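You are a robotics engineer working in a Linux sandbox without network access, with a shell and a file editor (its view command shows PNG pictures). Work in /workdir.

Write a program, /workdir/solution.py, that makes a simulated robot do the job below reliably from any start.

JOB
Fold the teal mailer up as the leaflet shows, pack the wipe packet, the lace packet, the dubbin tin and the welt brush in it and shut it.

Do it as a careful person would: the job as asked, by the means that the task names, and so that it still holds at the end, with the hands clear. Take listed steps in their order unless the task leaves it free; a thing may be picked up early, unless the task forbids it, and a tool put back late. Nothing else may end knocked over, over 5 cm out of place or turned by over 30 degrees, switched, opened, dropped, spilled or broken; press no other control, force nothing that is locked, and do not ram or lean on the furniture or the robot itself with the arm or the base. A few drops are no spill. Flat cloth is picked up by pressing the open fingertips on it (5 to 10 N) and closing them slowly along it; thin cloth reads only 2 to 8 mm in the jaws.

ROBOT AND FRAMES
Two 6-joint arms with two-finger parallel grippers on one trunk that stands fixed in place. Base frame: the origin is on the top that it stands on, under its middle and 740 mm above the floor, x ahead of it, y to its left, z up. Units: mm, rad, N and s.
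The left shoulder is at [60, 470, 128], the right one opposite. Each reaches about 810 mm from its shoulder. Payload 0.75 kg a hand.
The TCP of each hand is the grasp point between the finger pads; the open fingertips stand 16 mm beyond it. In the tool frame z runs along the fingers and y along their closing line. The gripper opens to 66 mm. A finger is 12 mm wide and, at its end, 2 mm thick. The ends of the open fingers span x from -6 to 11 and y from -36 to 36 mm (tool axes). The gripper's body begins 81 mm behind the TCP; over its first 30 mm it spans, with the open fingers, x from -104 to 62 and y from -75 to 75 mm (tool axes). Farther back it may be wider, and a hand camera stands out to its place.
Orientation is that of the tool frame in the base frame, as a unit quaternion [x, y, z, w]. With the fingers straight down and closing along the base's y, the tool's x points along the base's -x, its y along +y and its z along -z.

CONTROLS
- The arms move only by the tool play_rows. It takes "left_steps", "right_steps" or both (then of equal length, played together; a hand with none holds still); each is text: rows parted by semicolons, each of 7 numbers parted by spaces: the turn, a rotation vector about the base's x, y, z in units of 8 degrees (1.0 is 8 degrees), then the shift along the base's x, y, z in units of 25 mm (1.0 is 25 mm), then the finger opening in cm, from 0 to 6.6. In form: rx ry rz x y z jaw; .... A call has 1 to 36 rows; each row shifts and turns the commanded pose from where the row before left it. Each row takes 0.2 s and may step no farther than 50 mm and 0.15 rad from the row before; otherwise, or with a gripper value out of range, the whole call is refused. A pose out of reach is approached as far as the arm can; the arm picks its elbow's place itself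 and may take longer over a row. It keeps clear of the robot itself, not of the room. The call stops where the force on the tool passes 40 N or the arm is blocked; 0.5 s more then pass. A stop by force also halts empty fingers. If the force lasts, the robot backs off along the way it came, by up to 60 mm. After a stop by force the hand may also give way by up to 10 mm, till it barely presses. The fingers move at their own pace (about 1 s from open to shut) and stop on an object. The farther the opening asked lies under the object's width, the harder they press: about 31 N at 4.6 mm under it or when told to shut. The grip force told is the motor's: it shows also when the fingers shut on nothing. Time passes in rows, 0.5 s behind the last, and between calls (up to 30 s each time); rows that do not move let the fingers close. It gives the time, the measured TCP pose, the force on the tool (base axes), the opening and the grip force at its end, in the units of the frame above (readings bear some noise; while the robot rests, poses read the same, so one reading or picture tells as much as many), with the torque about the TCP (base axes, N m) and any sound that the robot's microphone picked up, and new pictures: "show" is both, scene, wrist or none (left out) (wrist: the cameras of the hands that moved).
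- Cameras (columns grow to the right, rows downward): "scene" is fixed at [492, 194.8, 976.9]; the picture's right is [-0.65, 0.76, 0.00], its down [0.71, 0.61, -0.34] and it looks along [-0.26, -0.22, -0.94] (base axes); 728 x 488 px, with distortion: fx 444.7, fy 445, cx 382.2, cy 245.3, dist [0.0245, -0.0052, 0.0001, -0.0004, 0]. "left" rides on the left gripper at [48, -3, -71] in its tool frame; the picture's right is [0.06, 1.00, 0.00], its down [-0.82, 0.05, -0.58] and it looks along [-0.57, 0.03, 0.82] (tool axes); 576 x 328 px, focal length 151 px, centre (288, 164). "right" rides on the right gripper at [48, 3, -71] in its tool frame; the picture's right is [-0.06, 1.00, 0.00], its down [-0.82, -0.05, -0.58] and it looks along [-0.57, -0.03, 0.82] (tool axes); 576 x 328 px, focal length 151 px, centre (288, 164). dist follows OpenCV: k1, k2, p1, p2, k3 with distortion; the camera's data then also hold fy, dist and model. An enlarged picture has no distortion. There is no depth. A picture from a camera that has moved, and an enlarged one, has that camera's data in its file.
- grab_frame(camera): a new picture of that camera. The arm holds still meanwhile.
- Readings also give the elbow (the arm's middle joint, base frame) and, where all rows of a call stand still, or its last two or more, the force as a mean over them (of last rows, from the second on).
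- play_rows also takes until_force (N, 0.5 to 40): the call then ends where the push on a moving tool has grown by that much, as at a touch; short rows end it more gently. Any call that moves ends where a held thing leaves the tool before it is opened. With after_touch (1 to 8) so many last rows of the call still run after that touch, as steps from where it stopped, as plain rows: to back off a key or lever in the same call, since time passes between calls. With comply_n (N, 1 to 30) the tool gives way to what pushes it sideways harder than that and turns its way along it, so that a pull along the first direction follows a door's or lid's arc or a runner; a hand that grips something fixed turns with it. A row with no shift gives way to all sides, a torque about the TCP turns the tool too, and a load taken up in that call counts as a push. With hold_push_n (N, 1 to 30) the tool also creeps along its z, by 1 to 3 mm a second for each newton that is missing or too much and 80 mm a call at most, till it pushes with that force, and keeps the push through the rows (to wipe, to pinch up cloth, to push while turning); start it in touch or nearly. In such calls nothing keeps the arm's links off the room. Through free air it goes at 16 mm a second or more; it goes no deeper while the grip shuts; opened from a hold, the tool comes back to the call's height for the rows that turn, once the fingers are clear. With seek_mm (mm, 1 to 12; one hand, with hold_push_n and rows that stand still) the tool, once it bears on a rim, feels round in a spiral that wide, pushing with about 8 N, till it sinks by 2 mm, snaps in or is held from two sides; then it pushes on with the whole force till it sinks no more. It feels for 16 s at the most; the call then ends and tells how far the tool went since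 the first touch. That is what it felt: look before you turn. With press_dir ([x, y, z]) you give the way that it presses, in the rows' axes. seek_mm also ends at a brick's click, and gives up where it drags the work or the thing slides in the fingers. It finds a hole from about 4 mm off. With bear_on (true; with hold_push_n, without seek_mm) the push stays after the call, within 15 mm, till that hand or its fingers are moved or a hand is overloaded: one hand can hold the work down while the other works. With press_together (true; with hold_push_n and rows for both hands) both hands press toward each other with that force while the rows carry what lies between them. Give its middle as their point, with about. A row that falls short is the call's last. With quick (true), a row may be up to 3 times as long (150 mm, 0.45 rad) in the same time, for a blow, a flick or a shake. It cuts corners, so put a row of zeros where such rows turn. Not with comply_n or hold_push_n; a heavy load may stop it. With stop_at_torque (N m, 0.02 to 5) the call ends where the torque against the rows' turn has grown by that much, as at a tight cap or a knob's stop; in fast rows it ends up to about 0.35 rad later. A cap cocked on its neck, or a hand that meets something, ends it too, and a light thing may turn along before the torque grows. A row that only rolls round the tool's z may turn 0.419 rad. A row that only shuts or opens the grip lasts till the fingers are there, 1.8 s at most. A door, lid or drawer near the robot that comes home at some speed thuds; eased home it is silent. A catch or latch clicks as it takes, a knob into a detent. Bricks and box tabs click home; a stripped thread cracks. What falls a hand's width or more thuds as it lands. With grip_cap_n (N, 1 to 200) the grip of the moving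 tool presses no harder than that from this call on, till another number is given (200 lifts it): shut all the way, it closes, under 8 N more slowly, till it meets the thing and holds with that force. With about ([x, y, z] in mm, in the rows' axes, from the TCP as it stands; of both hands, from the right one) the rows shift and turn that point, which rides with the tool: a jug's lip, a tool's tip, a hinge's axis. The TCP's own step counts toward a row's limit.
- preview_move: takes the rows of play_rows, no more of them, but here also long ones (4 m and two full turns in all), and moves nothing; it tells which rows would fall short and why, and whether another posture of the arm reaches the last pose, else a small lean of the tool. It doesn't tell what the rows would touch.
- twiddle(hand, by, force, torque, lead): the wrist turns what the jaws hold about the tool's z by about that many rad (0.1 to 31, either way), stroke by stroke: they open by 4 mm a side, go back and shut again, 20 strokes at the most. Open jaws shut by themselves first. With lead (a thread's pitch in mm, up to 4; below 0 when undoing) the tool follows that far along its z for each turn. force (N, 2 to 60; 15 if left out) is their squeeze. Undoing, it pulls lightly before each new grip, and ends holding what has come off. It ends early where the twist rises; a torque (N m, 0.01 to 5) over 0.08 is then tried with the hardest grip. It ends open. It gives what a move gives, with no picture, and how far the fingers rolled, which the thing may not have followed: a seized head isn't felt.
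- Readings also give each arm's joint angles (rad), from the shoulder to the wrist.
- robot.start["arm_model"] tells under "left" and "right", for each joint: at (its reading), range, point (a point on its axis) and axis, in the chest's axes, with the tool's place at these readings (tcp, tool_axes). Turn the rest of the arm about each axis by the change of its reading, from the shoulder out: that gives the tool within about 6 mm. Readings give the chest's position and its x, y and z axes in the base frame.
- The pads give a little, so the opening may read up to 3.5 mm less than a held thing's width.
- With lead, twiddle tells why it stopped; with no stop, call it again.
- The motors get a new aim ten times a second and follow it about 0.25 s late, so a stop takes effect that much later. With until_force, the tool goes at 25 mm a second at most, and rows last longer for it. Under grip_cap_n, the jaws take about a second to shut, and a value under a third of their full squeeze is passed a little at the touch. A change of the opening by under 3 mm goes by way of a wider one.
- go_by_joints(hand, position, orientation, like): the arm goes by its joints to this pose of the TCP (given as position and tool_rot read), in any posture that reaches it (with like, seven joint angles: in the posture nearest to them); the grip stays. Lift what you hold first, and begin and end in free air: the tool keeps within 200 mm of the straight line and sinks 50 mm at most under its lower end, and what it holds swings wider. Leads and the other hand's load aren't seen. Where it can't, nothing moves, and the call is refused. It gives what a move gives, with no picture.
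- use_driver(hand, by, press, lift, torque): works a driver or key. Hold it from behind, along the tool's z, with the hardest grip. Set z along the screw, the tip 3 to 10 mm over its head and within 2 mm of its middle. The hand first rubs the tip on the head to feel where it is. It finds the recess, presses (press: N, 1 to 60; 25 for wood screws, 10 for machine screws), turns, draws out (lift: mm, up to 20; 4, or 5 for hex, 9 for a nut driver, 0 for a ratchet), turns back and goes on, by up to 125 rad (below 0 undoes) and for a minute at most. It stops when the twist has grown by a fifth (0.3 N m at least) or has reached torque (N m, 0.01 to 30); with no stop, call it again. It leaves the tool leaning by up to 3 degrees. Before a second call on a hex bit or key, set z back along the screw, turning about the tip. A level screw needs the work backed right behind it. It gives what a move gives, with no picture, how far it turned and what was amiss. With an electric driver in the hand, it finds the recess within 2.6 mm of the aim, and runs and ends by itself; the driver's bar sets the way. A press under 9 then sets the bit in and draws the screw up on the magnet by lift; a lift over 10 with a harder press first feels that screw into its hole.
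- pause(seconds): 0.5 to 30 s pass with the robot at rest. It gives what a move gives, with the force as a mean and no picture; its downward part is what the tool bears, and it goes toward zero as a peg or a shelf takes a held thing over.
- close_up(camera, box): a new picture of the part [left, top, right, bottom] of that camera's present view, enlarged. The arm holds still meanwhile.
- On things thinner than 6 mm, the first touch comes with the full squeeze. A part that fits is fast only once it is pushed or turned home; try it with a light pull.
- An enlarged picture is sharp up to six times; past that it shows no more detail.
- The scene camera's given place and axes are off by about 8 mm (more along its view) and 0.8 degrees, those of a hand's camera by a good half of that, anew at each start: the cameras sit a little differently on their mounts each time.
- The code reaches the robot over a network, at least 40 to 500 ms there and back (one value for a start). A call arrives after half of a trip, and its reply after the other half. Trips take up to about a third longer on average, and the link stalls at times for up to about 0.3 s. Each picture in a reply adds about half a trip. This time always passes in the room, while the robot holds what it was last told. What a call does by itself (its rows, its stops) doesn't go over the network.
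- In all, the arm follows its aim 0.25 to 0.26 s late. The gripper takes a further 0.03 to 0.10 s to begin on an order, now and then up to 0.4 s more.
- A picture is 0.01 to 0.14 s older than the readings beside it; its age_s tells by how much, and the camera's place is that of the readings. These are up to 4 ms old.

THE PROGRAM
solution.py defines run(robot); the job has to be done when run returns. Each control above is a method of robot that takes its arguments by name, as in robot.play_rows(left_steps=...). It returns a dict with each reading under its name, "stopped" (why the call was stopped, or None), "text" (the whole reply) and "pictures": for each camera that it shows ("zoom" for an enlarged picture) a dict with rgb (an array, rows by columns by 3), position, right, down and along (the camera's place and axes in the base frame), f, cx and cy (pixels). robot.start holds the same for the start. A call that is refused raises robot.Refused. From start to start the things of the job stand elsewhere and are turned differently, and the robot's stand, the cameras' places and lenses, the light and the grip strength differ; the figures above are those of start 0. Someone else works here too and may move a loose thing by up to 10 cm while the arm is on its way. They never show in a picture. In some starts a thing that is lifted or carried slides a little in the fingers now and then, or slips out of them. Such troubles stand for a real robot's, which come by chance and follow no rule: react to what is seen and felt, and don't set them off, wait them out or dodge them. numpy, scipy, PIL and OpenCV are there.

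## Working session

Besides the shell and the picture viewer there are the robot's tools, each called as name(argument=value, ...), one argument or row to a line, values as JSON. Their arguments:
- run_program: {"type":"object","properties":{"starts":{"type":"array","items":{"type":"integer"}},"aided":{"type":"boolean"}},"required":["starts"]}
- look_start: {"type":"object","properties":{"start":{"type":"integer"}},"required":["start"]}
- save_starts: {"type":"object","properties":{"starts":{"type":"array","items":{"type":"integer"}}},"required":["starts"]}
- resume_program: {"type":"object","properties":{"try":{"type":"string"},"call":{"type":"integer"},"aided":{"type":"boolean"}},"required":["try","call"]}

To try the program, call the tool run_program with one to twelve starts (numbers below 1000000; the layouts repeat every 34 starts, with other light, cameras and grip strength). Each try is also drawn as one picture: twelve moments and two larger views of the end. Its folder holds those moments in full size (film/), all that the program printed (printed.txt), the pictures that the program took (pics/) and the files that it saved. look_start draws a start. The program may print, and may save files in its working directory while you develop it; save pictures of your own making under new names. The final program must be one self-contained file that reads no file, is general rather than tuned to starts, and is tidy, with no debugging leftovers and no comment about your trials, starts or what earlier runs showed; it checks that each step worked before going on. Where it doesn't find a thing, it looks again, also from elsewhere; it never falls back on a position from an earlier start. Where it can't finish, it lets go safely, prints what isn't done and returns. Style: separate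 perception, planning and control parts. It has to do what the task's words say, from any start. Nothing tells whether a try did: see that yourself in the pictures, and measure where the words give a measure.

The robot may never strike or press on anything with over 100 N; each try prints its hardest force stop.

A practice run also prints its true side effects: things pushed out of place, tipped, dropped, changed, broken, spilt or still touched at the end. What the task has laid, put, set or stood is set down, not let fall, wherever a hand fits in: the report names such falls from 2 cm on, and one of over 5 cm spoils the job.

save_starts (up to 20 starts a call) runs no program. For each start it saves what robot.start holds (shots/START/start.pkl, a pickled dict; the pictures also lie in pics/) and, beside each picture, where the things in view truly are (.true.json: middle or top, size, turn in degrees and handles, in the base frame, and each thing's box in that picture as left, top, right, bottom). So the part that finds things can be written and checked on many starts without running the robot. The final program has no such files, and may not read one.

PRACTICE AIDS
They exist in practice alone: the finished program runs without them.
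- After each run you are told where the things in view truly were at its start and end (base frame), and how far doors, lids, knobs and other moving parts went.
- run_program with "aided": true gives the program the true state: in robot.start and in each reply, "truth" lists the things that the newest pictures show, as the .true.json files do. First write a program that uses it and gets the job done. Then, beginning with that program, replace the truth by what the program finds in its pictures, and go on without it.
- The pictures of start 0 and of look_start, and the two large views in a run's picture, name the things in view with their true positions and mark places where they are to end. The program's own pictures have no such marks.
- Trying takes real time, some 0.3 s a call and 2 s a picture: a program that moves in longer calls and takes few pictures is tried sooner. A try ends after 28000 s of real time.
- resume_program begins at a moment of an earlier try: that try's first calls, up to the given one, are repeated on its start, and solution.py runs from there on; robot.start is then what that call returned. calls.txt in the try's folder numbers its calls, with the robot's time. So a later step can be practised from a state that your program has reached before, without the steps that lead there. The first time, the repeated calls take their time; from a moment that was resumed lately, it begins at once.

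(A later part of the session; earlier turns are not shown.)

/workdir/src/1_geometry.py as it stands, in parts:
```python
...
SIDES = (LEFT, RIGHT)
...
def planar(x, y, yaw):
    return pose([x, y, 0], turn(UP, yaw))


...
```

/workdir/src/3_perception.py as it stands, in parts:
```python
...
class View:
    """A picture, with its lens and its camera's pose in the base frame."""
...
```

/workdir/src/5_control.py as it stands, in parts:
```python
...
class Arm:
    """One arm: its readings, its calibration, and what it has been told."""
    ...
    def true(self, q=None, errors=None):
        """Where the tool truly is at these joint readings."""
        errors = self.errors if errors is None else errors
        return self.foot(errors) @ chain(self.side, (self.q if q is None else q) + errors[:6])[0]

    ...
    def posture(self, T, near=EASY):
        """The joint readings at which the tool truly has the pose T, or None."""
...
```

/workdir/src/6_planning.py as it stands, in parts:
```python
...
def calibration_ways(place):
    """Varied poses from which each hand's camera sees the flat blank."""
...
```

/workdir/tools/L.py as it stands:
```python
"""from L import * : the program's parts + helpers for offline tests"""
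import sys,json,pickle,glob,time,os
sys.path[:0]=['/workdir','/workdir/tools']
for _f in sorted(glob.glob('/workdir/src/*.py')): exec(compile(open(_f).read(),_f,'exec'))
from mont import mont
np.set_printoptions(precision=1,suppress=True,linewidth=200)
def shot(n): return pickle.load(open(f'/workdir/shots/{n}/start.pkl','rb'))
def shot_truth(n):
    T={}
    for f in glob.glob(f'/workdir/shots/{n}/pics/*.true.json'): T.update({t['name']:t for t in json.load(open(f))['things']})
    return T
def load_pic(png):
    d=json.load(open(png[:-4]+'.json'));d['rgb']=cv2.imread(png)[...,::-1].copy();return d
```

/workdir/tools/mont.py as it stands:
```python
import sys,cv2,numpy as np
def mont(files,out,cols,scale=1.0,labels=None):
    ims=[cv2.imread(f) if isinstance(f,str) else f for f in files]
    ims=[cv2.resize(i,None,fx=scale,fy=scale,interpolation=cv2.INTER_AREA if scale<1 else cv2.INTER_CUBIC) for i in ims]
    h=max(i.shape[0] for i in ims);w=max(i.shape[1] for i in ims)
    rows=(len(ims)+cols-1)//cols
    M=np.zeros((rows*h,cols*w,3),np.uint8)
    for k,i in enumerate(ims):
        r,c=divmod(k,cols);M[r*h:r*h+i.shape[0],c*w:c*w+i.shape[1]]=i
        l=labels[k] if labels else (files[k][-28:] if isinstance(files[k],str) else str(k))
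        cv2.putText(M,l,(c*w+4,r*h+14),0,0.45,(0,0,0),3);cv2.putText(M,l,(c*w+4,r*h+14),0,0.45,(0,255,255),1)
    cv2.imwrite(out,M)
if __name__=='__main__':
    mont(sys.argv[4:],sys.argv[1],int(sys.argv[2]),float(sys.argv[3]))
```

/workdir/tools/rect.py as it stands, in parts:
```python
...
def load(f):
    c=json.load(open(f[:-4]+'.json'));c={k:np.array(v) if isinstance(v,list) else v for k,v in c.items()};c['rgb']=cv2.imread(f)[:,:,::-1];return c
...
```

run_program(
  starts=[0,2,3,8,30,31],
  aided=true,
)

```text
start 0: the program ran to its end; ended at 39 s after 15 calls; force stops 0; side effects: none; picture: runs/058_start0/film.png
truly, at the start (base frame, mm): teal mailer middle [184.0, -3.0, 2.0], turned 117.0 degrees; wipe packet middle [172.0, 371.0, 9.0], turned -140.0 degrees; teal mailer inside top [180.0, -5.0, 3.0], turned 117.0 degrees; lace packet middle [269.0, 247.0, 9.0], turned -138.0 degrees; dubbin tin middle [244.0, -330.0, 9.0], turned -134.0 degrees; welt brush middle [137.0, -298.0, 10.0], turned -66.0 degrees; teal mailer front wall middle [263.0, 38.0, 2.0], turned to 0.0 degrees (shut 90.0, open 0.0); teal mailer right front ear middle [207.0, 145.0, 2.0], turned to -0.0 degrees (shut 90.0, open 0.0); teal mailer left front ear middle [318.0, -71.0, 2.0], turned to -0.0 degrees (shut 90.0, open 0.0); teal mailer left wall top middle [258.0, -148.0, 2.0], turned to 0.0 degrees (shut 90.0, open 0.0); teal mailer left inner wall middle [273.0, -178.0, 2.0], turned to 0.0 degrees (shut 90.0, open 0.0); teal mailer left outer wall middle [243.0, -118.0, 2.0], turned to -0.0 degrees (shut 90.0, open 0.0); teal mailer right outer wall middle [125.0, 112.0, 2.0], turned to -0.0 degrees (shut 90.0, open 0.0); teal mailer left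 back ear middle [161.0, -151.0, 2.0], turned to 0.0 degrees (shut 90.0, open 0.0); teal mailer right inner wall middle [94.0, 171.0, 2.0], turned to 0.0 degrees (shut 90.0, open 0.0); teal mailer back wall middle [104.0, -44.0, 2.0], turned to -0.0 degrees (shut 90.0, open 0.0)
truly, at the end (base frame, mm): teal mailer middle [184.0, -3.0, 2.0], turned 117.0 degrees; wipe packet middle [172.0, 371.0, 9.0], turned -140.0 degrees; teal mailer inside top [180.0, -5.0, 3.0], turned 117.0 degrees; lace packet middle [269.0, 247.0, 9.0], turned -138.0 degrees; dubbin tin middle [244.0, -330.0, 9.0], turned -134.0 degrees; welt brush middle [137.0, -298.0, 10.0], turned -66.0 degrees; teal mailer left wall top middle [258.0, -148.0, 2.0], turned to 0.0 degrees (shut 90.0, open 0.0); teal mailer left outer wall middle [243.0, -118.0, 2.0], turned to -0.0 degrees (shut 90.0, open 0.0); teal mailer left inner wall middle [273.0, -178.0, 2.0], turned to 0.0 degrees (shut 90.0, open 0.0); teal mailer left front ear middle [318.0, -71.0, 2.0], turned to -0.0 degrees (shut 90.0, open 0.0); teal mailer right front ear middle [207.0, 145.0, 2.0], turned to -0.0 degrees (shut 90.0, open 0.0); teal mailer front wall middle [263.0, 38.0, 2.0], turned to 0.0 degrees (shut 90.0, open 0.0); teal mailer left back ear middle [161.0, -151.0, 2.0], turned to 0.0 degrees (shut 90.0, open 0.0); teal mailer right outer wall middle [125.0, 112.0, 2.0], turned to -0.0 degrees (shut 90.0, open 0.0); teal mailer right wall top middle [110.0, 142.0, 2.0], turned to 0.0 degrees (shut 90.0, open 0.0); teal mailer right inner wall middle [94.0, 171.0, 2.0], turned to 0.0 degrees (shut 90.0, open 0.0)
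truly, parts that move: teal mailer front wall turns from 90 (shut) to 0 (open) degrees: 0 at the start, 0 to 0 on the way, 0 at the end; teal mailer right front ear turns from 90 (shut) to 0 (open) degrees: -0 at the start, -0 to -0 on the way, -0 at the end; teal mailer left front ear turns from 90 (shut) to 0 (open) degrees: -0 at the start, -0 to -0 on the way, -0 at the end; teal mailer left wall top turns from 90 (shut) to 0 (open) degrees: 0 at the start, 0 to 0 on the way, 0 at the end; teal mailer left inner wall turns from 90 (shut) to 0 (open) degrees: 0 at the start, 0 to 0 on the way, 0 at the end; teal mailer left outer wall turns from 90 (shut) to 0 (open) degrees: -0 at the start, -0 to -0 on the way, -0 at the end; teal mailer right outer wall turns from 90 (shut) to 0 (open) degrees: -0 at the start, -0 to -0 on the way, -0 at the end; teal mailer left back ear turns from 90 (shut) to 0 (open) degrees: 0 at the start, 0 to 0 on the way, 0 at the end

start 2: the program ran to its end; ended at 34 s after 15 calls; force stops 0; side effects: none; picture: runs/058_start2/film.png
truly, at the start (base frame, mm): teal mailer middle [213.0, 105.0, 2.0], turned 89.0 degrees; wipe packet middle [5.0, 303.0, 9.0], turned -147.0 degrees; teal mailer inside top [209.0, 105.0, 3.0], turned 89.0 degrees; lace packet middle [230.0, 488.0, 9.0], turned 103.0 degrees; dubbin tin middle [295.0, -185.0, 9.0], turned 44.0 degrees; welt brush middle [23.0, -152.0, 10.0], turned -140.0 degrees; teal mailer right inner wall middle [217.0, 301.0, 2.0], turned to 0.0 degrees (shut 90.0, open 0.0); teal mailer right wall top middle [216.0, 268.0, 2.0], turned to 0.0 degrees (shut 90.0, open 0.0); teal mailer right front ear middle [303.0, 225.0, 2.0], turned to -0.0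 degrees (shut 90.0, open 0.0); teal mailer right outer wall middle [215.0, 234.0, 2.0], turned to -0.0 degrees (shut 90.0, open 0.0); teal mailer right back ear middle [127.0, 228.0, 2.0], turned to 0.0 degrees (shut 90.0, open 0.0); teal mailer front wall middle [302.0, 104.0, 2.0], turned to 0.0 degrees (shut 90.0, open 0.0); teal mailer right lid wing middle [37.0, 218.0, 2.0], turned to 0.0 degrees (shut 90.0, open 0.0)
truly, at the end (base frame, mm): teal mailer middle [213.0, 105.0, 2.0], turned 89.0 degrees; wipe packet middle [5.0, 303.0, 9.0], turned -147.0 degrees; teal mailer inside top [209.0, 105.0, 3.0], turned 89.0 degrees; lace packet middle [230.0, 488.0, 9.0], turned 103.0 degrees; dubbin tin middle [295.0, -185.0, 9.0], turned 44.0 degrees; welt brush middle [23.0, -152.0, 10.0], turned -140.0 degrees; teal mailer right outer wall middle [215.0, 234.0, 2.0], turned to -0.0 degrees (shut 90.0, open 0.0); teal mailer right back ear middle [127.0, 228.0, 2.0], turned to 0.0 degrees (shut 90.0, open 0.0); teal mailer right wall top middle [216.0, 268.0, 2.0], turned to 0.0 degrees (shut 90.0, open 0.0); teal mailer right inner wall middle [217.0, 301.0, 2.0], turned to 0.0 degrees (shut 90.0, open 0.0); teal mailer right front ear middle [303.0, 225.0, 2.0], turned to -0.0 degrees (shut 90.0, open 0.0); teal mailer back wall middle [123.0, 107.0, 2.0], turned to -0.0 degrees (shut 90.0, open 0.0); teal mailer left front ear middle [299.0, -18.0, 2.0], turned to -0.0 degrees (shut 90.0, open 0.0); teal mailer left inner wall middle [209.0, -91.0, 2.0], turned to 0.0 degrees (shut 90.0, open 0.0); teal mailer right lid wing middle [37.0, 218.0, 2.0], turned to 0.0 degrees (shut 90.0, open 0.0); teal mailer left wall top middle [210.0, -58.0, 2.0], turned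 to 0.0 degrees (shut 90.0, open 0.0)
truly, parts that move: teal mailer right inner wall turns from 90 (shut) to 0 (open) degrees: 0 at the start, 0 to 0 on the way, 0 at the end; teal mailer right wall top turns from 90 (shut) to 0 (open) degrees: 0 at the start, 0 to 0 on the way, 0 at the end; teal mailer right front ear turns from 90 (shut) to 0 (open) degrees: -0 at the start, -0 to -0 on the way, -0 at the end; teal mailer right outer wall turns from 90 (shut) to 0 (open) degrees: -0 at the start, -0 to -0 on the way, -0 at the end; teal mailer right back ear turns from 90 (shut) to 0 (open) degrees: 0 at the start, 0 to 0 on the way, 0 at the end; teal mailer front wall turns from 90 (shut) to 0 (open) degrees: 0 at the start, 0 to 0 on the way, 0 at the end; teal mailer right lid wing turns from 90 (shut) to 0 (open) degrees: 0 at the start, 0 to 0 on the way, 0 at the end; teal mailer left inner wall turns from 90 (shut) to 0 (open) degrees: 0 at the start, 0 to 0 on the way, 0 at the end

start 3: the program ran to its end; ended at 76 s after 54 calls; force stops 0; side effects: none; picture: runs/058_start3/film.png
truly, at the start (base frame, mm): teal mailer middle [362.0, 10.0, 2.0], turned 106.0 degrees; wipe packet middle [382.0, 429.0, 9.0], turned 127.0 degrees; teal mailer inside top [358.0, 9.0, 3.0], turned 106.0 degrees; lace packet middle [366.0, 320.0, 9.0], turned 166.0 degrees; dubbin tin middle [418.0, -331.0, 9.0], turned 132.0 degrees; welt brush middle [201.0, -234.0, 10.0], turned -21.0 degrees; teal mailer right inner wall middle [307.0, 198.0, 2.0], turned to 0.0 degrees (shut 90.0, open 0.0); teal mailer right wall top middle [316.0, 166.0, 2.0], turned to 0.0 degrees (shut 90.0, open 0.0); teal mailer right front ear middle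 [413.0, 151.0, 2.0], turned to -0.0 degrees (shut 90.0, open 0.0); teal mailer right outer wall middle [326.0, 134.0, 2.0], turned to -0.0 degrees (shut 90.0, open 0.0); teal mailer right back ear middle [244.0, 101.0, 2.0], turned to 0.0 degrees (shut 90.0, open 0.0); teal mailer left back ear middle [311.0, -131.0, 2.0], turned to 0.0 degrees (shut 90.0, open 0.0); teal mailer left lid wing middle [222.0, -145.0, 2.0], turned to 0.0 degrees (shut 90.0, open 0.0); teal mailer back wall middle [276.0, -15.0, 2.0], turned to -0.0 degrees (shut 90.0, open 0.0); teal mailer lid middle [192.0, -40.0, 2.0], turned to -0.0 degrees (shut 90.0, open 0.0); teal mailer front wall middle [448.0, 35.0, 2.0], turned to 0.0 degrees (shut 90.0, open 0.0)
truly, at the end (base frame, mm): teal mailer middle [362.0, 10.0, 2.0], turned 106.0 degrees; wipe packet middle [382.0, 429.0, 9.0], turned 127.0 degrees; teal mailer inside top [358.0, 9.0, 3.0], turned 106.0 degrees; lace packet middle [366.0, 320.0, 9.0], turned 166.0 degrees; dubbin tin middle [418.0, -331.0, 9.0], turned 132.0 degrees; welt brush middle [201.0, -234.0, 10.0], turned -21.0 degrees; teal mailer left lid wing middle [222.0, -145.0, 2.0], turned to 0.0 degrees (shut 90.0, open 0.0); teal mailer right inner wall middle [307.0, 198.0, 2.0], turned to 0.0 degrees (shut 90.0, open 0.0); teal mailer left back ear middle [311.0, -131.0, 2.0], turned to 0.0 degrees (shut 90.0, open 0.0); teal mailer right wall top middle [316.0, 166.0, 2.0], turned to 0.0 degrees (shut 90.0, open 0.0); teal mailer right front ear middle [413.0, 151.0, 2.0], turned to -0.0 degrees (shut 90.0, open 0.0); teal mailer right outer wall middle [326.0, 134.0, 2.0], turned to -0.0 degrees (shut 90.0, open 0.0); teal mailer tuck flap middle [111.0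, -64.0, 2.0], turned to -0.0 degrees (shut 90.0, open 0.0); teal mailer lid middle [192.0, -40.0, 2.0], turned to -0.0 degrees (shut 90.0, open 0.0); teal mailer left inner wall middle [417.0, -178.0, 2.0], turned to 0.0 degrees (shut 90.0, open 0.0); teal mailer left wall top middle [408.0, -147.0, 2.0], turned to 0.0 degrees (shut 90.0, open 0.0)
truly, parts that move: teal mailer right inner wall turns from 90 (shut) to 0 (open) degrees: 0 at the start, 0 to 0 on the way, 0 at the end; teal mailer right wall top turns from 90 (shut) to 0 (open) degrees: 0 at the start, 0 to 0 on the way, 0 at the end; teal mailer right front ear turns from 90 (shut) to 0 (open) degrees: -0 at the start, -0 to -0 on the way, -0 at the end; teal mailer right outer wall turns from 90 (shut) to 0 (open) degrees: -0 at the start, -0 to -0 on the way, -0 at the end; teal mailer right back ear turns from 90 (shut) to 0 (open) degrees: 0 at the start, 0 to 0 on the way, 0 at the end; teal mailer left back ear turns from 90 (shut) to 0 (open) degrees: 0 at the start, 0 to 0 on the way, 0 at the end; teal mailer left lid wing turns from 90 (shut) to 0 (open) degrees: 0 at the start, 0 to 0 on the way, 0 at the end; teal mailer back wall turns from 90 (shut) to 0 (open) degrees: -0 at the start, -0 to -0 on the way, -0 at the end

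start 8: the program ran to its end; ended at 35 s after 15 calls; force stops 0; side effects: none; picture: runs/058_start8/film.png
truly, at the start (base frame, mm): teal mailer middle [214.0, -49.0, 2.0], turned 68.0 degrees; wipe packet middle [59.0, 326.0, 9.0], turned 19.0 degrees; teal mailer inside top [211.0, -48.0, 3.0], turned 68.0 degrees; lace packet middle [202.0, 250.0, 9.0], turned 145.0 degrees; dubbin tin middle [236.0, -498.0, 9.0], turned -13.0 degrees; welt brush middle [239.0, -285.0, 10.0], turned -176.0 degrees; teal mailer right front ear middle [342.0, 29.0, 2.0], turned to -0.0 degrees (shut 90.0, open 0.0); teal mailer right wall top middle [276.0, 101.0, 2.0], turned to 0.0 degrees (shut 90.0, open 0.0); teal mailer right outer wall middle [263.0, 70.0, 2.0], turned to -0.0 degrees (shut 90.0, open 0.0); teal mailer right inner wall middle [289.0, 132.0, 2.0], turned to 0.0 degrees (shut 90.0, open 0.0); teal mailer front wall middle [297.0, -83.0, 2.0], turned to 0.0 degrees (shut 90.0, open 0.0); teal mailer left front ear middle [250.0, -195.0, 2.0], turned to -0.0 degrees (shut 90.0, open 0.0); teal mailer right back ear middle [179.0, 96.0, 2.0], turned to 0.0 degrees (shut 90.0, open 0.0); teal mailer back wall middle [131.0, -15.0, 2.0], turned to -0.0 degrees (shut 90.0, open 0.0); teal mailer left wall top middle [152.0, -200.0, 2.0], turned to 0.0 degrees (shut 90.0, open 0.0); teal mailer left outer wall middle [165.0, -169.0, 2.0], turned to -0.0 degrees (shut 90.0, open 0.0)
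truly, at the end (base frame, mm): teal mailer middle [214.0, -49.0, 2.0], turned 68.0 degrees; wipe packet middle [59.0, 326.0, 9.0], turned 19.0 degrees; teal mailer inside top [211.0, -48.0, 3.0], turned 68.0 degrees; lace packet middle [202.0, 250.0, 9.0], turned 145.0 degrees; dubbin tin middle [236.0, -498.0, 9.0], turned -13.0 degrees; welt brush middle [239.0, -285.0, 10.0], turned -176.0 degrees; teal mailer right inner wall middle [289.0, 132.0, 2.0], turned to 0.0 degrees (shut 90.0, open 0.0); teal mailer right wall top middle [276.0, 101.0, 2.0], turned to 0.0 degrees (shut 90.0, open 0.0); teal mailer right outer wall middle [263.0, 70.0, 2.0], turned to -0.0 degrees (shut 90.0, open 0.0); teal mailer right front ear middle [342.0, 29.0, 2.0], turned to -0.0 degrees (shut 90.0, open 0.0); teal mailer front wall middle [297.0, -83.0, 2.0], turned to 0.0 degrees (shut 90.0, open 0.0); teal mailer left front ear middle [250.0, -195.0, 2.0], turned to -0.0 degrees (shut 90.0, open 0.0); teal mailer right back ear middle [179.0, 96.0, 2.0], turned to 0.0 degrees (shut 90.0, open 0.0); teal mailer left outer wall middle [165.0, -169.0, 2.0], turned to -0.0 degrees (shut 90.0, open 0.0); teal mailer left wall top middle [152.0, -200.0, 2.0], turned to 0.0 degrees (shut 90.0, open 0.0); teal mailer right lid wing middle [91.0, 120.0, 2.0], turned to 0.0 degrees (shut 90.0, open 0.0)
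truly, parts that move: teal mailer right front ear turns from 90 (shut) to 0 (open) degrees: -0 at the start, -0 to -0 on the way, -0 at the end; teal mailer right wall top turns from 90 (shut) to 0 (open) degrees: 0 at the start, 0 to 0 on the way, 0 at the end; teal mailer right outer wall turns from 90 (shut) to 0 (open) degrees: -0 at the start, -0 to -0 on the way, -0 at the end; teal mailer right inner wall turns from 90 (shut) to 0 (open) degrees: 0 at the start, 0 to 0 on the way, 0 at the end; teal mailer front wall turns from 90 (shut) to 0 (open) degrees: 0 at the start, 0 to 0 on the way, 0 at the end; teal mailer left front ear turns from 90 (shut) to 0 (open) degrees: -0 at the start, -0 to -0 on the way, -0 at the end; teal mailer right back ear turns from 90 (shut) to 0 (open) degrees: 0 at the start, 0 to 0 on the way, 0 at the end; teal mailer back wall turns from 90 (shut) to 0 (open) degrees: -0 at the start, -0 to -0 on the way, -0 at the end

start 30: the program ran to its end; ended at 68 s after 54 calls; force stops 0; side effects: none; picture: runs/058_start30/film.png
truly, at the start (base frame, mm): teal mailer middle [271.0, -25.0, 2.0], turned 67.0 degrees; wipe packet middle [193.0, 244.0, 9.0], turned -153.0 degrees; teal mailer inside top [267.0, -24.0, 3.0], turned 67.0 degrees; lace packet middle [270.0, 376.0, 9.0], turned -27.0 degrees; dubbin tin middle [50.0, -204.0, 9.0], turned -74.0 degrees; welt brush middle [192.0, -307.0, 10.0], turned -14.0 degrees; teal mailer left front ear middle [305.0, -171.0, 2.0], turned to -0.0 degrees (shut 90.0, open 0.0); teal mailer right inner wall middle [347.0, 156.0, 2.0], turned to 0.0 degrees (shut 90.0, open 0.0); teal mailer right wall top middle [334.0, 125.0, 2.0], turned to 0.0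 degrees (shut 90.0, open 0.0); teal mailer front wall middle [353.0, -60.0, 2.0], turned to 0.0 degrees (shut 90.0, open 0.0); teal mailer right outer wall middle [321.0, 94.0, 2.0], turned to -0.0 degrees (shut 90.0, open 0.0); teal mailer right back ear middle [237.0, 121.0, 2.0], turned to 0.0 degrees (shut 90.0, open 0.0); teal mailer left outer wall middle [220.0, -144.0, 2.0], turned to -0.0 degrees (shut 90.0, open 0.0); teal mailer left wall top middle [207.0, -175.0, 2.0], turned to 0.0 degrees (shut 90.0, open 0.0); teal mailer right front ear middle [399.0, 52.0, 2.0], turned to -0.0 degrees (shut 90.0, open 0.0); teal mailer left inner wall middle [194.0, -206.0, 2.0], turned to 0.0 degrees (shut 90.0, open 0.0)
truly, at the end (base frame, mm): teal mailer middle [271.0, -25.0, 2.0], turned 67.0 degrees; wipe packet middle [193.0, 244.0, 9.0], turned -153.0 degrees; teal mailer inside top [267.0, -24.0, 3.0], turned 67.0 degrees; lace packet middle [270.0, 376.0, 9.0], turned -27.0 degrees; dubbin tin middle [50.0, -204.0, 9.0], turned -74.0 degrees; welt brush middle [192.0, -307.0, 10.0], turned -14.0 degrees; teal mailer left inner wall middle [194.0, -206.0, 2.0], turned to 0.0 degrees (shut 90.0, open 0.0); teal mailer left wall top middle [207.0, -175.0, 2.0], turned to 0.0 degrees (shut 90.0, open 0.0); teal mailer left outer wall middle [220.0, -144.0, 2.0], turned to -0.0 degrees (shut 90.0, open 0.0); teal mailer left front ear middle [305.0, -171.0, 2.0], turned to -0.0 degrees (shut 90.0, open 0.0); teal mailer left back ear middle [142.0, -102.0, 2.0], turned to 0.0 degrees (shut 90.0, open 0.0); teal mailer right inner wall middle [347.0, 156.0, 2.0], turned to 0.0 degrees (shut 90.0, open 0.0); teal mailer right wall top middle [334.0, 125.0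, 2.0], turned to 0.0 degrees (shut 90.0, open 0.0); teal mailer right back ear middle [237.0, 121.0, 2.0], turned to 0.0 degrees (shut 90.0, open 0.0); teal mailer right lid wing middle [149.0, 145.0, 2.0], turned to 0.0 degrees (shut 90.0, open 0.0); teal mailer right outer wall middle [321.0, 94.0, 2.0], turned to -0.0 degrees (shut 90.0, open 0.0)
truly, parts that move: teal mailer left front ear turns from 90 (shut) to 0 (open) degrees: -0 at the start, -0 to -0 on the way, -0 at the end; teal mailer right inner wall turns from 90 (shut) to 0 (open) degrees: 0 at the start, 0 to 0 on the way, 0 at the end; teal mailer right wall top turns from 90 (shut) to 0 (open) degrees: 0 at the start, 0 to 0 on the way, 0 at the end; teal mailer front wall turns from 90 (shut) to 0 (open) degrees: 0 at the start, 0 to 0 on the way, 0 at the end; teal mailer right outer wall turns from 90 (shut) to 0 (open) degrees: -0 at the start, -0 to -0 on the way, -0 at the end; teal mailer right back ear turns from 90 (shut) to 0 (open) degrees: 0 at the start, 0 to 0 on the way, 0 at the end; teal mailer left outer wall turns from 90 (shut) to 0 (open) degrees: -0 at the start, -0 to -0 on the way, -0 at the end; teal mailer left wall top turns from 90 (shut) to 0 (open) degrees: 0 at the start, 0 to 0 on the way, 0 at the end

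start 31: the program ran to its end; ended at 42 s after 15 calls; force stops 0; side effects: none; picture: runs/058_start31/film.png
truly, at the start (base frame, mm): teal mailer middle [232.0, 52.0, 2.0], turned 77.0 degrees; wipe packet middle [196.0, 391.0, 9.0], turned -129.0 degrees; teal mailer inside top [228.0, 53.0, 3.0], turned 77.0 degrees; lace packet middle [307.0, 376.0, 9.0], turned 51.0 degrees; dubbin tin middle [240.0, -291.0, 9.0], turned 13.0 degrees; welt brush middle [123.0, -341.0, 10.0], turned 153.0 degrees; teal mailer left front ear middle [290.0, -86.0, 2.0], turned to -0.0 degrees (shut 90.0, open 0.0); teal mailer right front ear middle [346.0, 150.0, 2.0], turned to -0.0 degrees (shut 90.0, open 0.0); teal mailer front wall middle [319.0, 32.0, 2.0], turned to 0.0 degrees (shut 90.0, open 0.0); teal mailer right inner wall middle [277.0, 243.0, 2.0], turned to 0.0 degrees (shut 90.0, open 0.0); teal mailer right wall top middle [269.0, 211.0, 2.0], turned to 0.0 degrees (shut 90.0, open 0.0); teal mailer right outer wall middle [262.0, 178.0, 2.0], turned to -0.0 degrees (shut 90.0, open 0.0); teal mailer left outer wall middle [203.0, -73.0, 2.0], turned to -0.0 degrees (shut 90.0, open 0.0); teal mailer left wall top middle [195.0, -106.0, 2.0], turned to 0.0 degrees (shut 90.0, open 0.0); teal mailer left inner wall middle [187.0, -139.0, 2.0], turned to 0.0 degrees (shut 90.0, open 0.0); teal mailer right back ear middle [174.0, 190.0, 2.0], turned to 0.0 degrees (shut 90.0, open 0.0)
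truly, at the end (base frame, mm): teal mailer middle [232.0, 52.0, 2.0], turned 77.0 degrees; wipe packet middle [196.0, 391.0, 9.0], turned -129.0 degrees; teal mailer inside top [228.0, 53.0, 3.0], turned 77.0 degrees; lace packet middle [307.0, 376.0, 9.0], turned 51.0 degrees; dubbin tin middle [240.0, -291.0, 9.0], turned 13.0 degrees; welt brush middle [123.0, -341.0, 10.0], turned 153.0 degrees; teal mailer right front ear middle [346.0, 150.0, 2.0], turned to -0.0 degrees (shut 90.0, open 0.0); teal mailer left front ear middle [290.0, -86.0, 2.0], turned to -0.0 degrees (shut 90.0, open 0.0); teal mailer right outer wall middle [262.0, 178.0, 2.0], turned to -0.0 degrees (shut 90.0, open 0.0); teal mailer right wall top middle [269.0, 211.0, 2.0], turned to 0.0 degrees (shut 90.0, open 0.0); teal mailer right inner wall middle [277.0, 243.0, 2.0], turned to 0.0 degrees (shut 90.0, open 0.0); teal mailer left wall top middle [195.0, -106.0, 2.0], turned to 0.0 degrees (shut 90.0, open 0.0); teal mailer left outer wall middle [203.0, -73.0, 2.0], turned to -0.0 degrees (shut 90.0, open 0.0); teal mailer front wall middle [319.0, 32.0, 2.0], turned to 0.0 degrees (shut 90.0, open 0.0); teal mailer left inner wall middle [187.0, -139.0, 2.0], turned to 0.0 degrees (shut 90.0, open 0.0); teal mailer right back ear middle [174.0, 190.0, 2.0], turned to 0.0 degrees (shut 90.0, open 0.0)
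truly, parts that move: teal mailer left front ear turns from 90 (shut) to 0 (open) degrees: -0 at the start, -0 to -0 on the way, -0 at the end; teal mailer right front ear turns from 90 (shut) to 0 (open) degrees: -0 at the start, -0 to -0 on the way, -0 at the end; teal mailer front wall turns from 90 (shut) to 0 (open) degrees: 0 at the start, 0 to 0 on the way, 0 at the end; teal mailer right inner wall turns from 90 (shut) to 0 (open) degrees: 0 at the start, 0 to 0 on the way, 0 at the end; teal mailer right wall top turns from 90 (shut) to 0 (open) degrees: 0 at the start, 0 to 0 on the way, 0 at the end; teal mailer right outer wall turns from 90 (shut) to 0 (open) degrees: -0 at the start, -0 to -0 on the way, -0 at the end; teal mailer left outer wall turns from 90 (shut) to 0 (open) degrees: -0 at the start, -0 to -0 on the way, -0 at the end; teal mailer left wall top turns from 90 (shut) to 0 (open) degrees: 0 at the start, 0 to 0 on the way, 0 at the end
```

```bash
cd /workdir; ./lg | cut -c1-220; ls runs/058_start0/pics runs/058_start3/pics | head -50 | tr '\n' ' '
```

```text
== runs/058_start0
found err(7.0 3.2 0.2)
  File "solution.py", line 826, in calibrate
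    rig.move(ways, speed=200)
  File "solution.py", line 717, in move
    self.play({side: r + r[-1:] * hold for side, r in rows.items()}, **options)
  File "solution.py", line 735, in play
    raise Trouble(reply["stopped"] or short[0])
<run_path>.Trouble: row 8 (row 8: joint 4 at its end (1 is at the shoulder); short by 3.0 mm and 0.052 rad)
END t=39 real=67 cpu=10
== runs/058_start2
found err(-0.8 -2.3 -0.4)
  File "solution.py", line 826, in calibrate
    rig.move(ways, speed=200)
  File "solution.py", line 717, in move
    self.play({side: r + r[-1:] * hold for side, r in rows.items()}, **options)
  File "solution.py", line 735, in play
    raise Trouble(reply["stopped"] or short[0])
<run_path>.Trouble: row 10 (row 10: the arm can't take that pose from this posture; short by 7.0 mm and 0.07 rad)
END t=34 real=51 cpu=10
== runs/058_start3
found err(6.0 -17.8 0.0)
cal err(0.6 -2.9 0.3) 47.2
[-0.8 -0.1 -0.1  2.  -0.1 -0.7  0.5  0.1 -0.2  0.  -0.3  1.  -0.1 -0.4  0.1 -0.4 -0.3  0.1]
[ 0.6  0.3 -0.1 -1.2 -0.2 -2.1 -0.4 -0.2  0.5  0.3 -0.1  0.7  0.1 -0.7 -1.8 -0.4 -0.4 -1. ]
scene (9 12 9) [0.5 0.8 0.6]
end #54 t74 l(366 318 52) e(-0 -2 7) F(1 -1 2) w66 r(198 -235 51) e(-3 -1 6) F(1 0 2) w66 | (362 10 2) 16 
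END t=74 real=109 cpu=15
== runs/058_start30
found err(-4.0 18.0 -0.6)
cal err(-4.1 1.7 0.2) 43.3
[ 0.6  1.  -0.5 -1.4  0.8  0.9 -0.2 -0.6  0.2  0.  -0.8 -0.8  0.8 -1.  -0.9  0.7  0.4 -0.1]
[-0.3  1.4 -0.4  0.7  0.5 -0.   0.2  0.8  0.3  0.4 -0.8 -0.3 -0.1 -1.3  0.2 -0.1 -0.  -0. ]
scene (-1 -1 5) [0.  0.2 0.7]
end #54 t67 l(269 377 51) e(-1 1 6) F(0 -1 1) w66 r(191 -308 51) e(-1 -1 6) F(-0 1 2) w66 | (271 -25 2) -23 
END t=67 real=118 cpu=15
== runs/058_start31
found err(-16.7 -11.1 0.6)
  File "solution.py", line 826, in calibrate
    rig.move(ways, speed=200)
  File "solution.py", line 717, in move
    self.play({side: r + r[-1:] * hold for side, r in rows.items()}, **options)
  File "solution.py", line 735, in play
    raise Trouble(reply["stopped"] or short[0])
<run_path>.Trouble: row 8 (row 8: joint 4 at its end (1 is at the shoulder); short by 5.0 mm and 0.07 rad)
END t=42 real=67 cpu=11
== runs/058_start8
found err(3.0 4.6 -0.4)
  File "solution.py", line 826, in calibrate
    rig.move(ways, speed=200)
  File "solution.py", line 717, in move
    self.play({side: r + r[-1:] * hold for side, r in rows.items()}, **options)
  File "solution.py", line 735, in play
    raise Trouble(reply["stopped"] or short[0])
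<run_path>.Trouble: row 8 (row 8: joint 4 at its end (1 is at the shoulder); short by 5.0 mm and 0.07 rad)
END t=35 real=64 cpu=11
runs/058_start0/pics: 000_left.json 000_left.png 000_right.json 000_right.png 000_scene.json 000_scene.png 001_scene.json 001_scene.png 004_left.json 004_left.png 005_right.json 005_right.png 007_left.json 007_left.png 009_right.json 009_right.png 012_left.json 012_left.png 013_right.json 013_right.png 017_left.json 017_left.png 018_right.json 018_right.png  runs/058_start3/pics: 000_left.json 000_left.png 000_right.json 000_right.png 000_scene.json 000_scene.png 001_scene.json 001_scene.png 004_left.json 004_left.png 005_right.json 005_right.png 007_left.json 007_left.png 008_right.json 008_right.png 012_left.json 012_left.png 013_right.json 013_right.png 015_left.json 015_left.png 016_right.json 
```

```bash
cd /workdir/tools; cat > t6.py <<'E'
from L import *
np.set_printoptions(precision=2)
for n in (0,2,8):
    s=shot(n);t=shot_truth(n)['teal mailer'];P=planar(*t['centre'][:2],np.radians(t['yaw']-90));A={k:Arm(k,s) for k in SIDES}
    print(n)
    for w in calibration_ways(P): print(*[A[k].posture(w[k].pose) for k in SIDES])
E
python3 t6.py; cat ../runs/058_start0/calls.txt | tail -4; grep -h go_by ../runs/0[0-5]*/calls.txt -B1 | head
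```

```text
0
[ 1.08 -0.14  2.11  0.17  0.92  1.69] [ 1.07 -0.14  2.11  0.17  0.92  1.68]
[ 0.81 -0.29  2.44  0.85  0.4  -0.34] [ 0.8  -0.3   2.45  0.85  0.41 -0.35]
[ 1.09 -0.24  2.33  0.69  0.69  2.61] [ 1.08 -0.25  2.34  0.69  0.69  2.6 ]
[ 0.94 -0.44  2.64 -1.89 -0.5  -0.42] [ 0.93 -0.45  2.65 -1.9  -0.51 -0.42]
[ 1.08 -0.    1.94  0.01  0.98  0.02] [ 1.08 -0.01  1.95  0.01  0.98  0.02]
[ 0.79 -0.34  2.54  1.14  0.61 -2.35] [ 0.78 -0.35  2.54  1.14  0.62 -2.35]
[ 1.37 -0.25  2.25  0.1   0.78  1.49] [ 1.37 -0.26  2.26  0.1   0.78  1.49]
[ 1.14 -0.13  2.19 -0.44  0.61  2.76] [ 1.13 -0.14  2.2  -0.44  0.6   2.75]
2
[ 0.93 -0.26  2.23  0.21  0.95  1.52] [1.11 0.02 1.92 0.16 0.94 1.73]
[ 0.57 -0.38  2.52  0.93  0.57 -0.59] [ 0.91 -0.13  2.29  0.76  0.34 -0.19]
[ 0.91 -0.37  2.45  0.72  0.8   2.45] [ 1.13 -0.07  2.16  0.67  0.67  2.66]
[ 0.63 -0.57  2.72  1.14  0.76  2.63] [ 1.03 -0.25  2.49 -1.81 -0.42 -0.46]
[ 0.96 -0.13  2.08  0.04  0.97 -0.12] [ 1.11  0.16  1.73 -0.    1.03  0.06]
[ 0.52 -0.43  2.6   1.08  0.82 -2.47] [ 0.9  -0.18  2.39  1.17  0.52 -2.3 ]
[ 1.26 -0.43  2.39  0.16  0.82  1.35] [ 1.37 -0.08  2.07  0.11  0.78  1.48]
[ 1.   -0.26  2.33 -0.33  0.56  2.55] [ 1.17  0.03  2.   -0.44  0.64  2.78]
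8
[ 1.07 -0.05  2.01  0.17  0.93  1.68] [ 0.99 -0.18  2.16  0.2   0.93  1.59]
[ 0.83 -0.2   2.36  0.84  0.38 -0.32] [ 0.68 -0.31  2.47  0.91  0.49 -0.5 ]
[ 1.08 -0.15  2.24  0.69  0.69  2.6 ] [ 0.98 -0.29  2.38  0.72  0.75  2.5 ]
[ 0.95 -0.34  2.56 -1.85 -0.48 -0.47] [ 0.77 -0.48  2.67 -1.94 -0.64 -0.49]
[1.08 0.08 1.84 0.01 1.01 0.02] [ 1.01 -0.05  2.    0.03  0.98 -0.06]
[ 0.82 -0.25  2.45  1.16  0.58 -2.35] [ 0.65 -0.36  2.56  1.12  0.72 -2.42]
[ 1.34 -0.17  2.16  0.12  0.78  1.45] [ 1.29 -0.33  2.31  0.14  0.79  1.39]
[ 1.13 -0.05  2.1  -0.43  0.61  2.74] [ 1.05 -0.18  2.25 -0.37  0.57  2.63]
12 33.2 s play_rows
13 33.5 s grab_frame
14 34.2 s grab_frame
15 38.7 s play_rows
1 2.0 s go_by_joints
2 3.6 s go_by_joints
--
1 2.0 s go_by_joints
2 3.6 s go_by_joints
--
1 2.0 s go_by_joints
2 3.6 s go_by_joints
--
1 2.0 s go_by_joints
```

```bash
cd /workdir; python3 tools/mont.py view/m.png 4 0.75 $(ls runs/058_start3/pics/*.png | tail -23 | head -23); ls runs/058_start3/pics/*.png | tail -23 | xargs -n1 basename | tr '\n' ' '
```

```text
034_scene.png 035_left.png 036_right.png 037_zoom.png 039_scene.png 040_left.png 041_right.png 043_left.png 045_zoom.png 046_right.png 047_zoom.png 049_left.png 050_zoom.png 051_right.png 052_zoom.png 055_left.png 056_zoom.png 057_right.png 058_zoom.png 060_left.png 061_zoom.png 062_right.png 063_zoom.png 
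```

View /workdir/view/m.png

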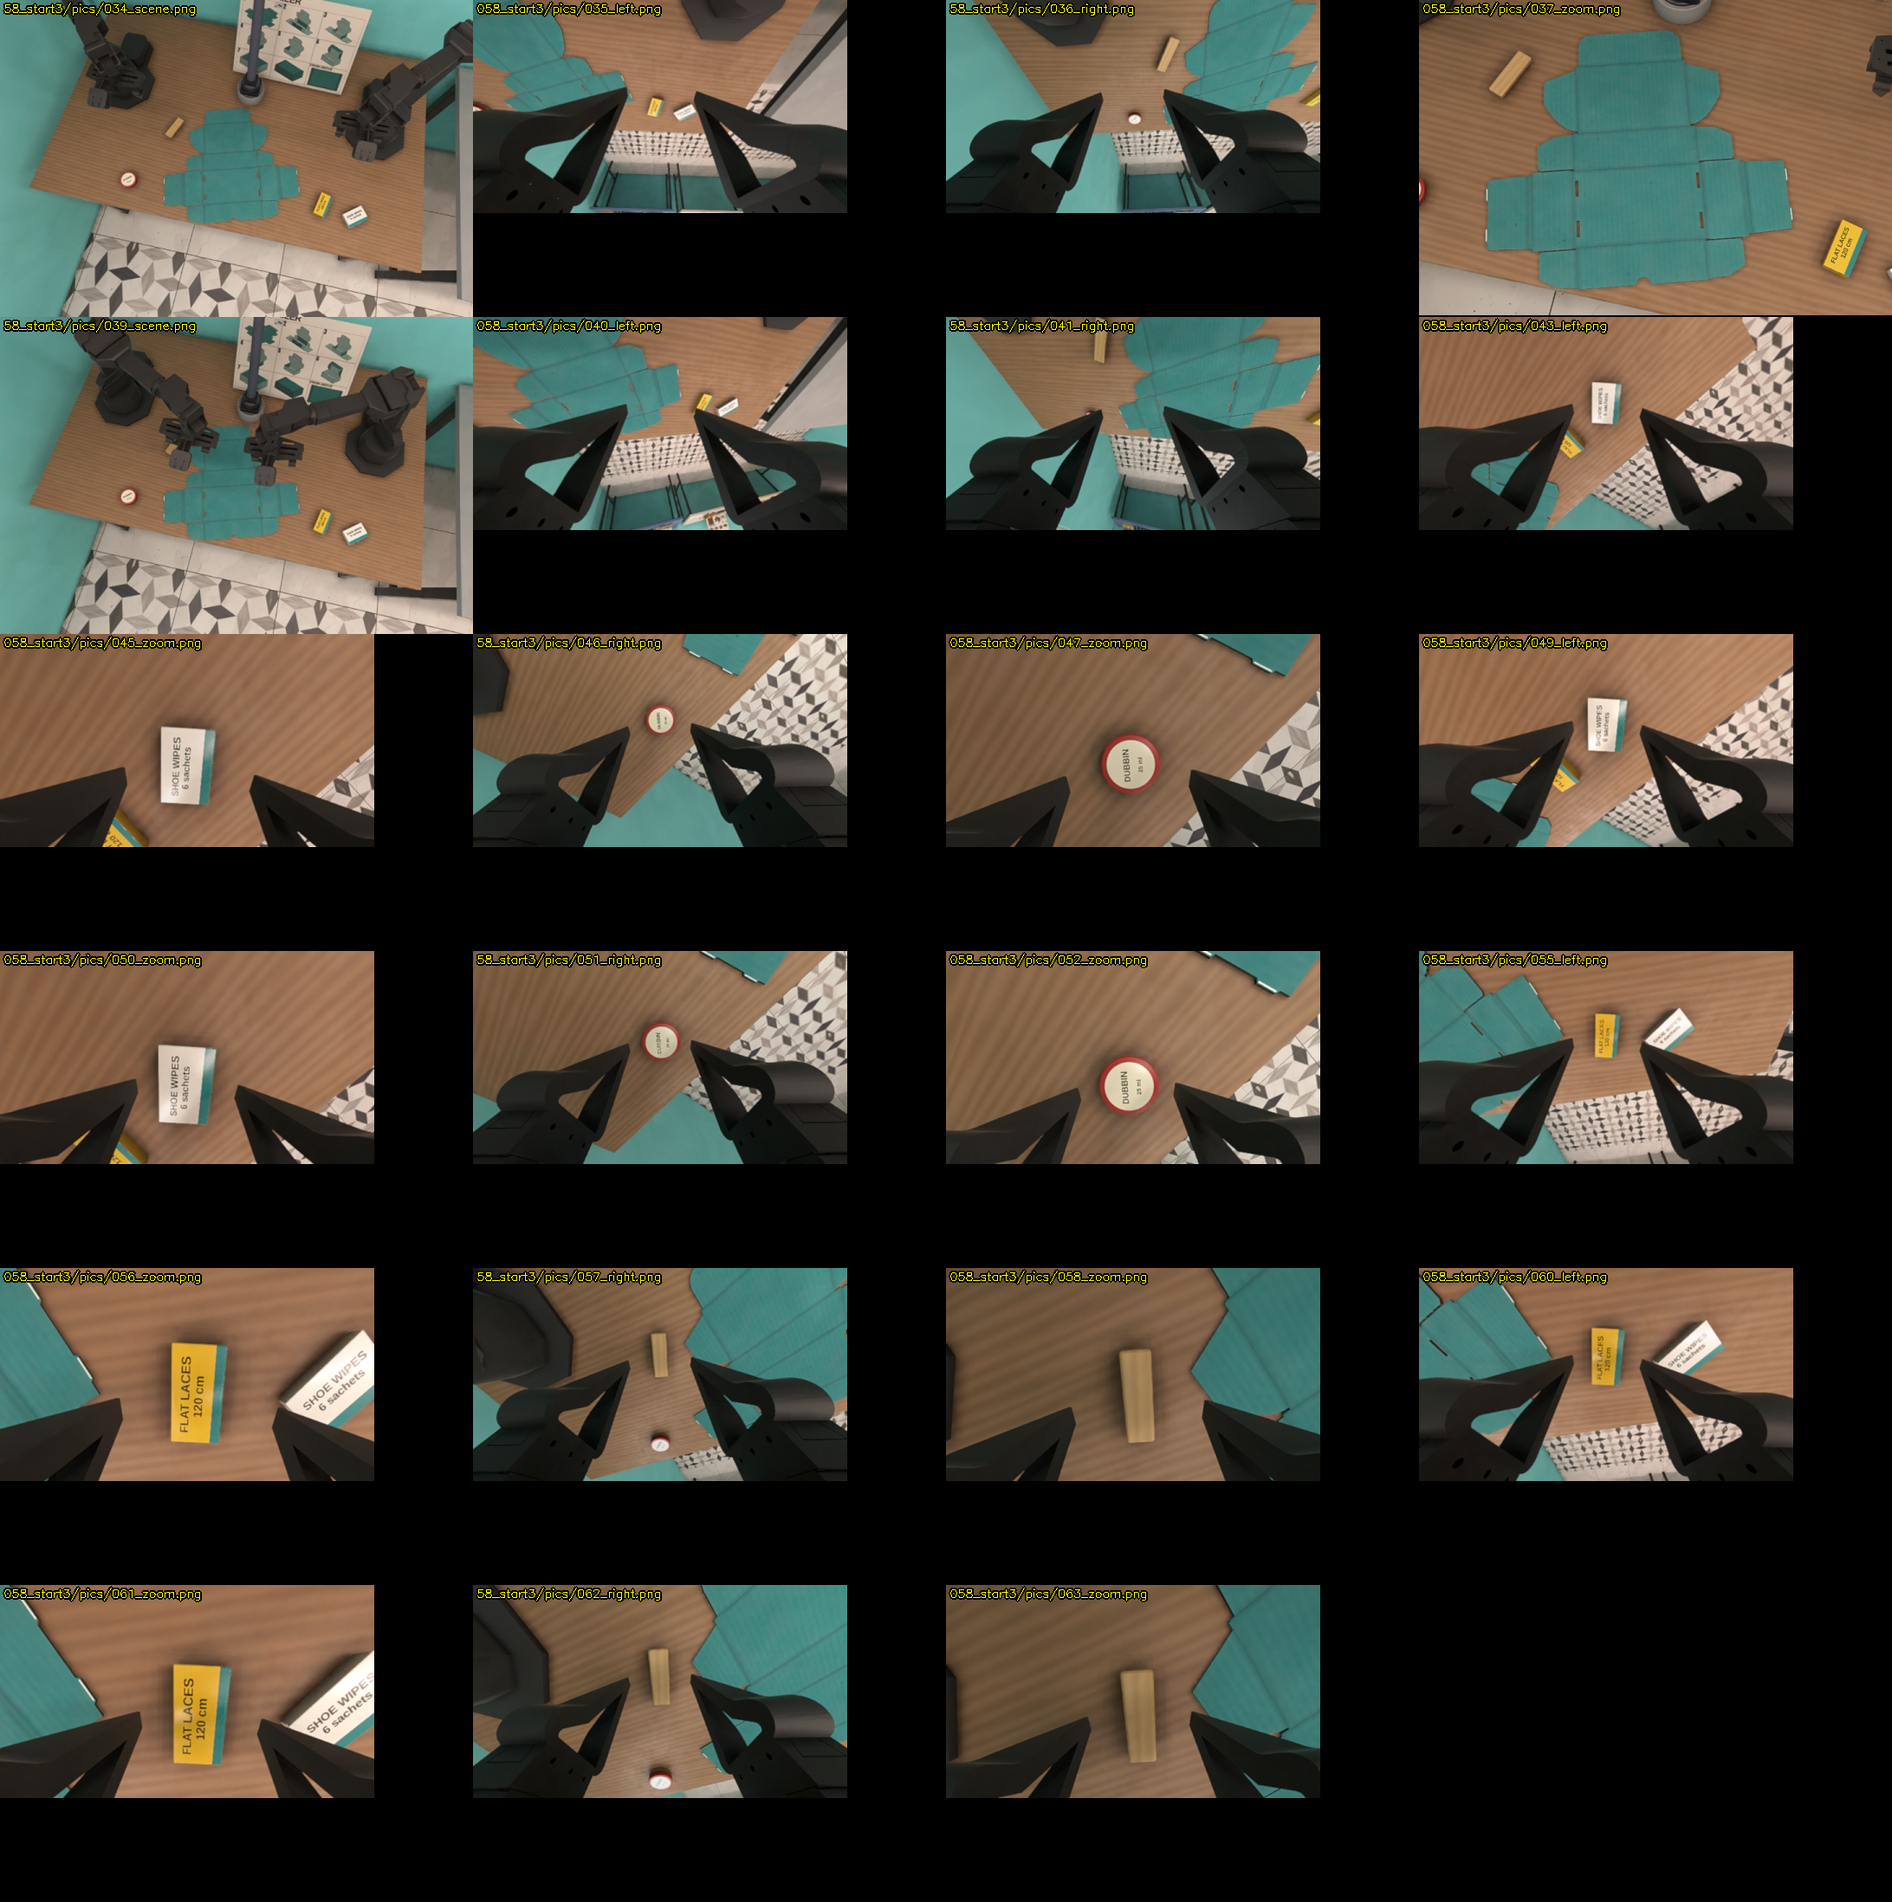

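```bash
cd /workdir/tools; cat > t7.py <<'E'
from L import *
np.set_printoptions(precision=2)
def feat(rgb):
    L=np.log(rgb+8);return np.stack([L[...,0]-L[...,1],L[...,2]-L[...,1],L[...,1]],-1)
rows={}
for n in range(34):
    s=shot(n)
    for cam in ('scene','left','right'):
        v=View(s['pictures'][cam]);F=feat(v.image)
        wood=(v.teal<-.08)&(F[...,1]<-.1)
        tab=np.median(F[wood],0);rows.setdefault('abs table',[]).append(tab)
        rows.setdefault('table',[]).extend((F[wood]-tab)[::500]);rows.setdefault('teal',[]).extend((F[v.teal>.15]-tab)[::2000])
        for t in json.load(open(f'/workdir/shots/{n}/pics/000_{cam}.true.json'))['things']:
            if 'mailer' in t['name'] or 'box' not in t: continue
            l,tp,r,b=t['box']
            if min(r-l,b-tp)<12: continue
            cx,cy=(l+r)//2,(tp+b)//2;P=F[cy-3:cy+4,cx-3:cx+4].reshape(-1,3)
            if len(P)<49: continue
            W=F[max(0,tp-12):b+12,max(0,l-12):r+12][wood[max(0,tp-12):b+12,max(0,l-12):r+12]]
            if len(W)<50: continue
            P=P[np.argsort(P[:,2])[25:45]].mean(0)
            if P[2]-tab[2]>-.3: rows.setdefault(t['name'],[]).append(P-np.median(W,0))
            if 'tin' in t['name']:
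                Q=F[tp:b,l:r].reshape(-1,3);rows.setdefault('red',[]).append(Q[np.argsort(Q[:,0])[-len(Q)//15:]].mean(0)-tab)
for k,r in rows.items(): print(k,len(r),*np.percentile(r,[2,15,50,85,98],axis=0).T)
E
python3 t7.py
```

```text
abs table 102 [0.19 0.23 0.26 0.29 0.32] [-0.32 -0.29 -0.25 -0.22 -0.17] [4.54 4.66 4.78 4.9  5.06]
table 12750 [-0.08 -0.02 -0.    0.02  0.03] [-0.04 -0.02 -0.    0.02  0.08] [-0.33 -0.13 -0.    0.13  0.26]
teal 3200 [-0.91 -0.85 -0.73 -0.69 -0.61] [0.2  0.22 0.24 0.25 0.26] [-0.39 -0.    0.24  0.45  0.56]
wipe packet 48 [-0.3  -0.26 -0.24 -0.22 -0.2 ] [0.18 0.2  0.21 0.23 0.25] [0.35 0.57 0.66 0.72 0.74]
lace packet 69 [-0.31 -0.17 -0.1  -0.06 -0.05] [-0.83 -0.68 -0.52 -0.15  0.18] [0.15 0.4  0.45 0.51 0.61]
welt brush 49 [-0.05 -0.05 -0.04 -0.03 -0.01] [-0.09 -0.08 -0.07 -0.06 -0.03] [0.24 0.36 0.39 0.42 0.46]
dubbin tin 55 [-0.28 -0.23 -0.21 -0.19  0.19] [0.11 0.13 0.15 0.16 0.19] [0.11 0.64 0.7  0.75 0.78]
red 56 [0.31 0.46 0.59 0.86 0.92] [0.02 0.04 0.08 0.12 0.13] [-1.3  -1.14 -0.75 -0.48 -0.33]
```

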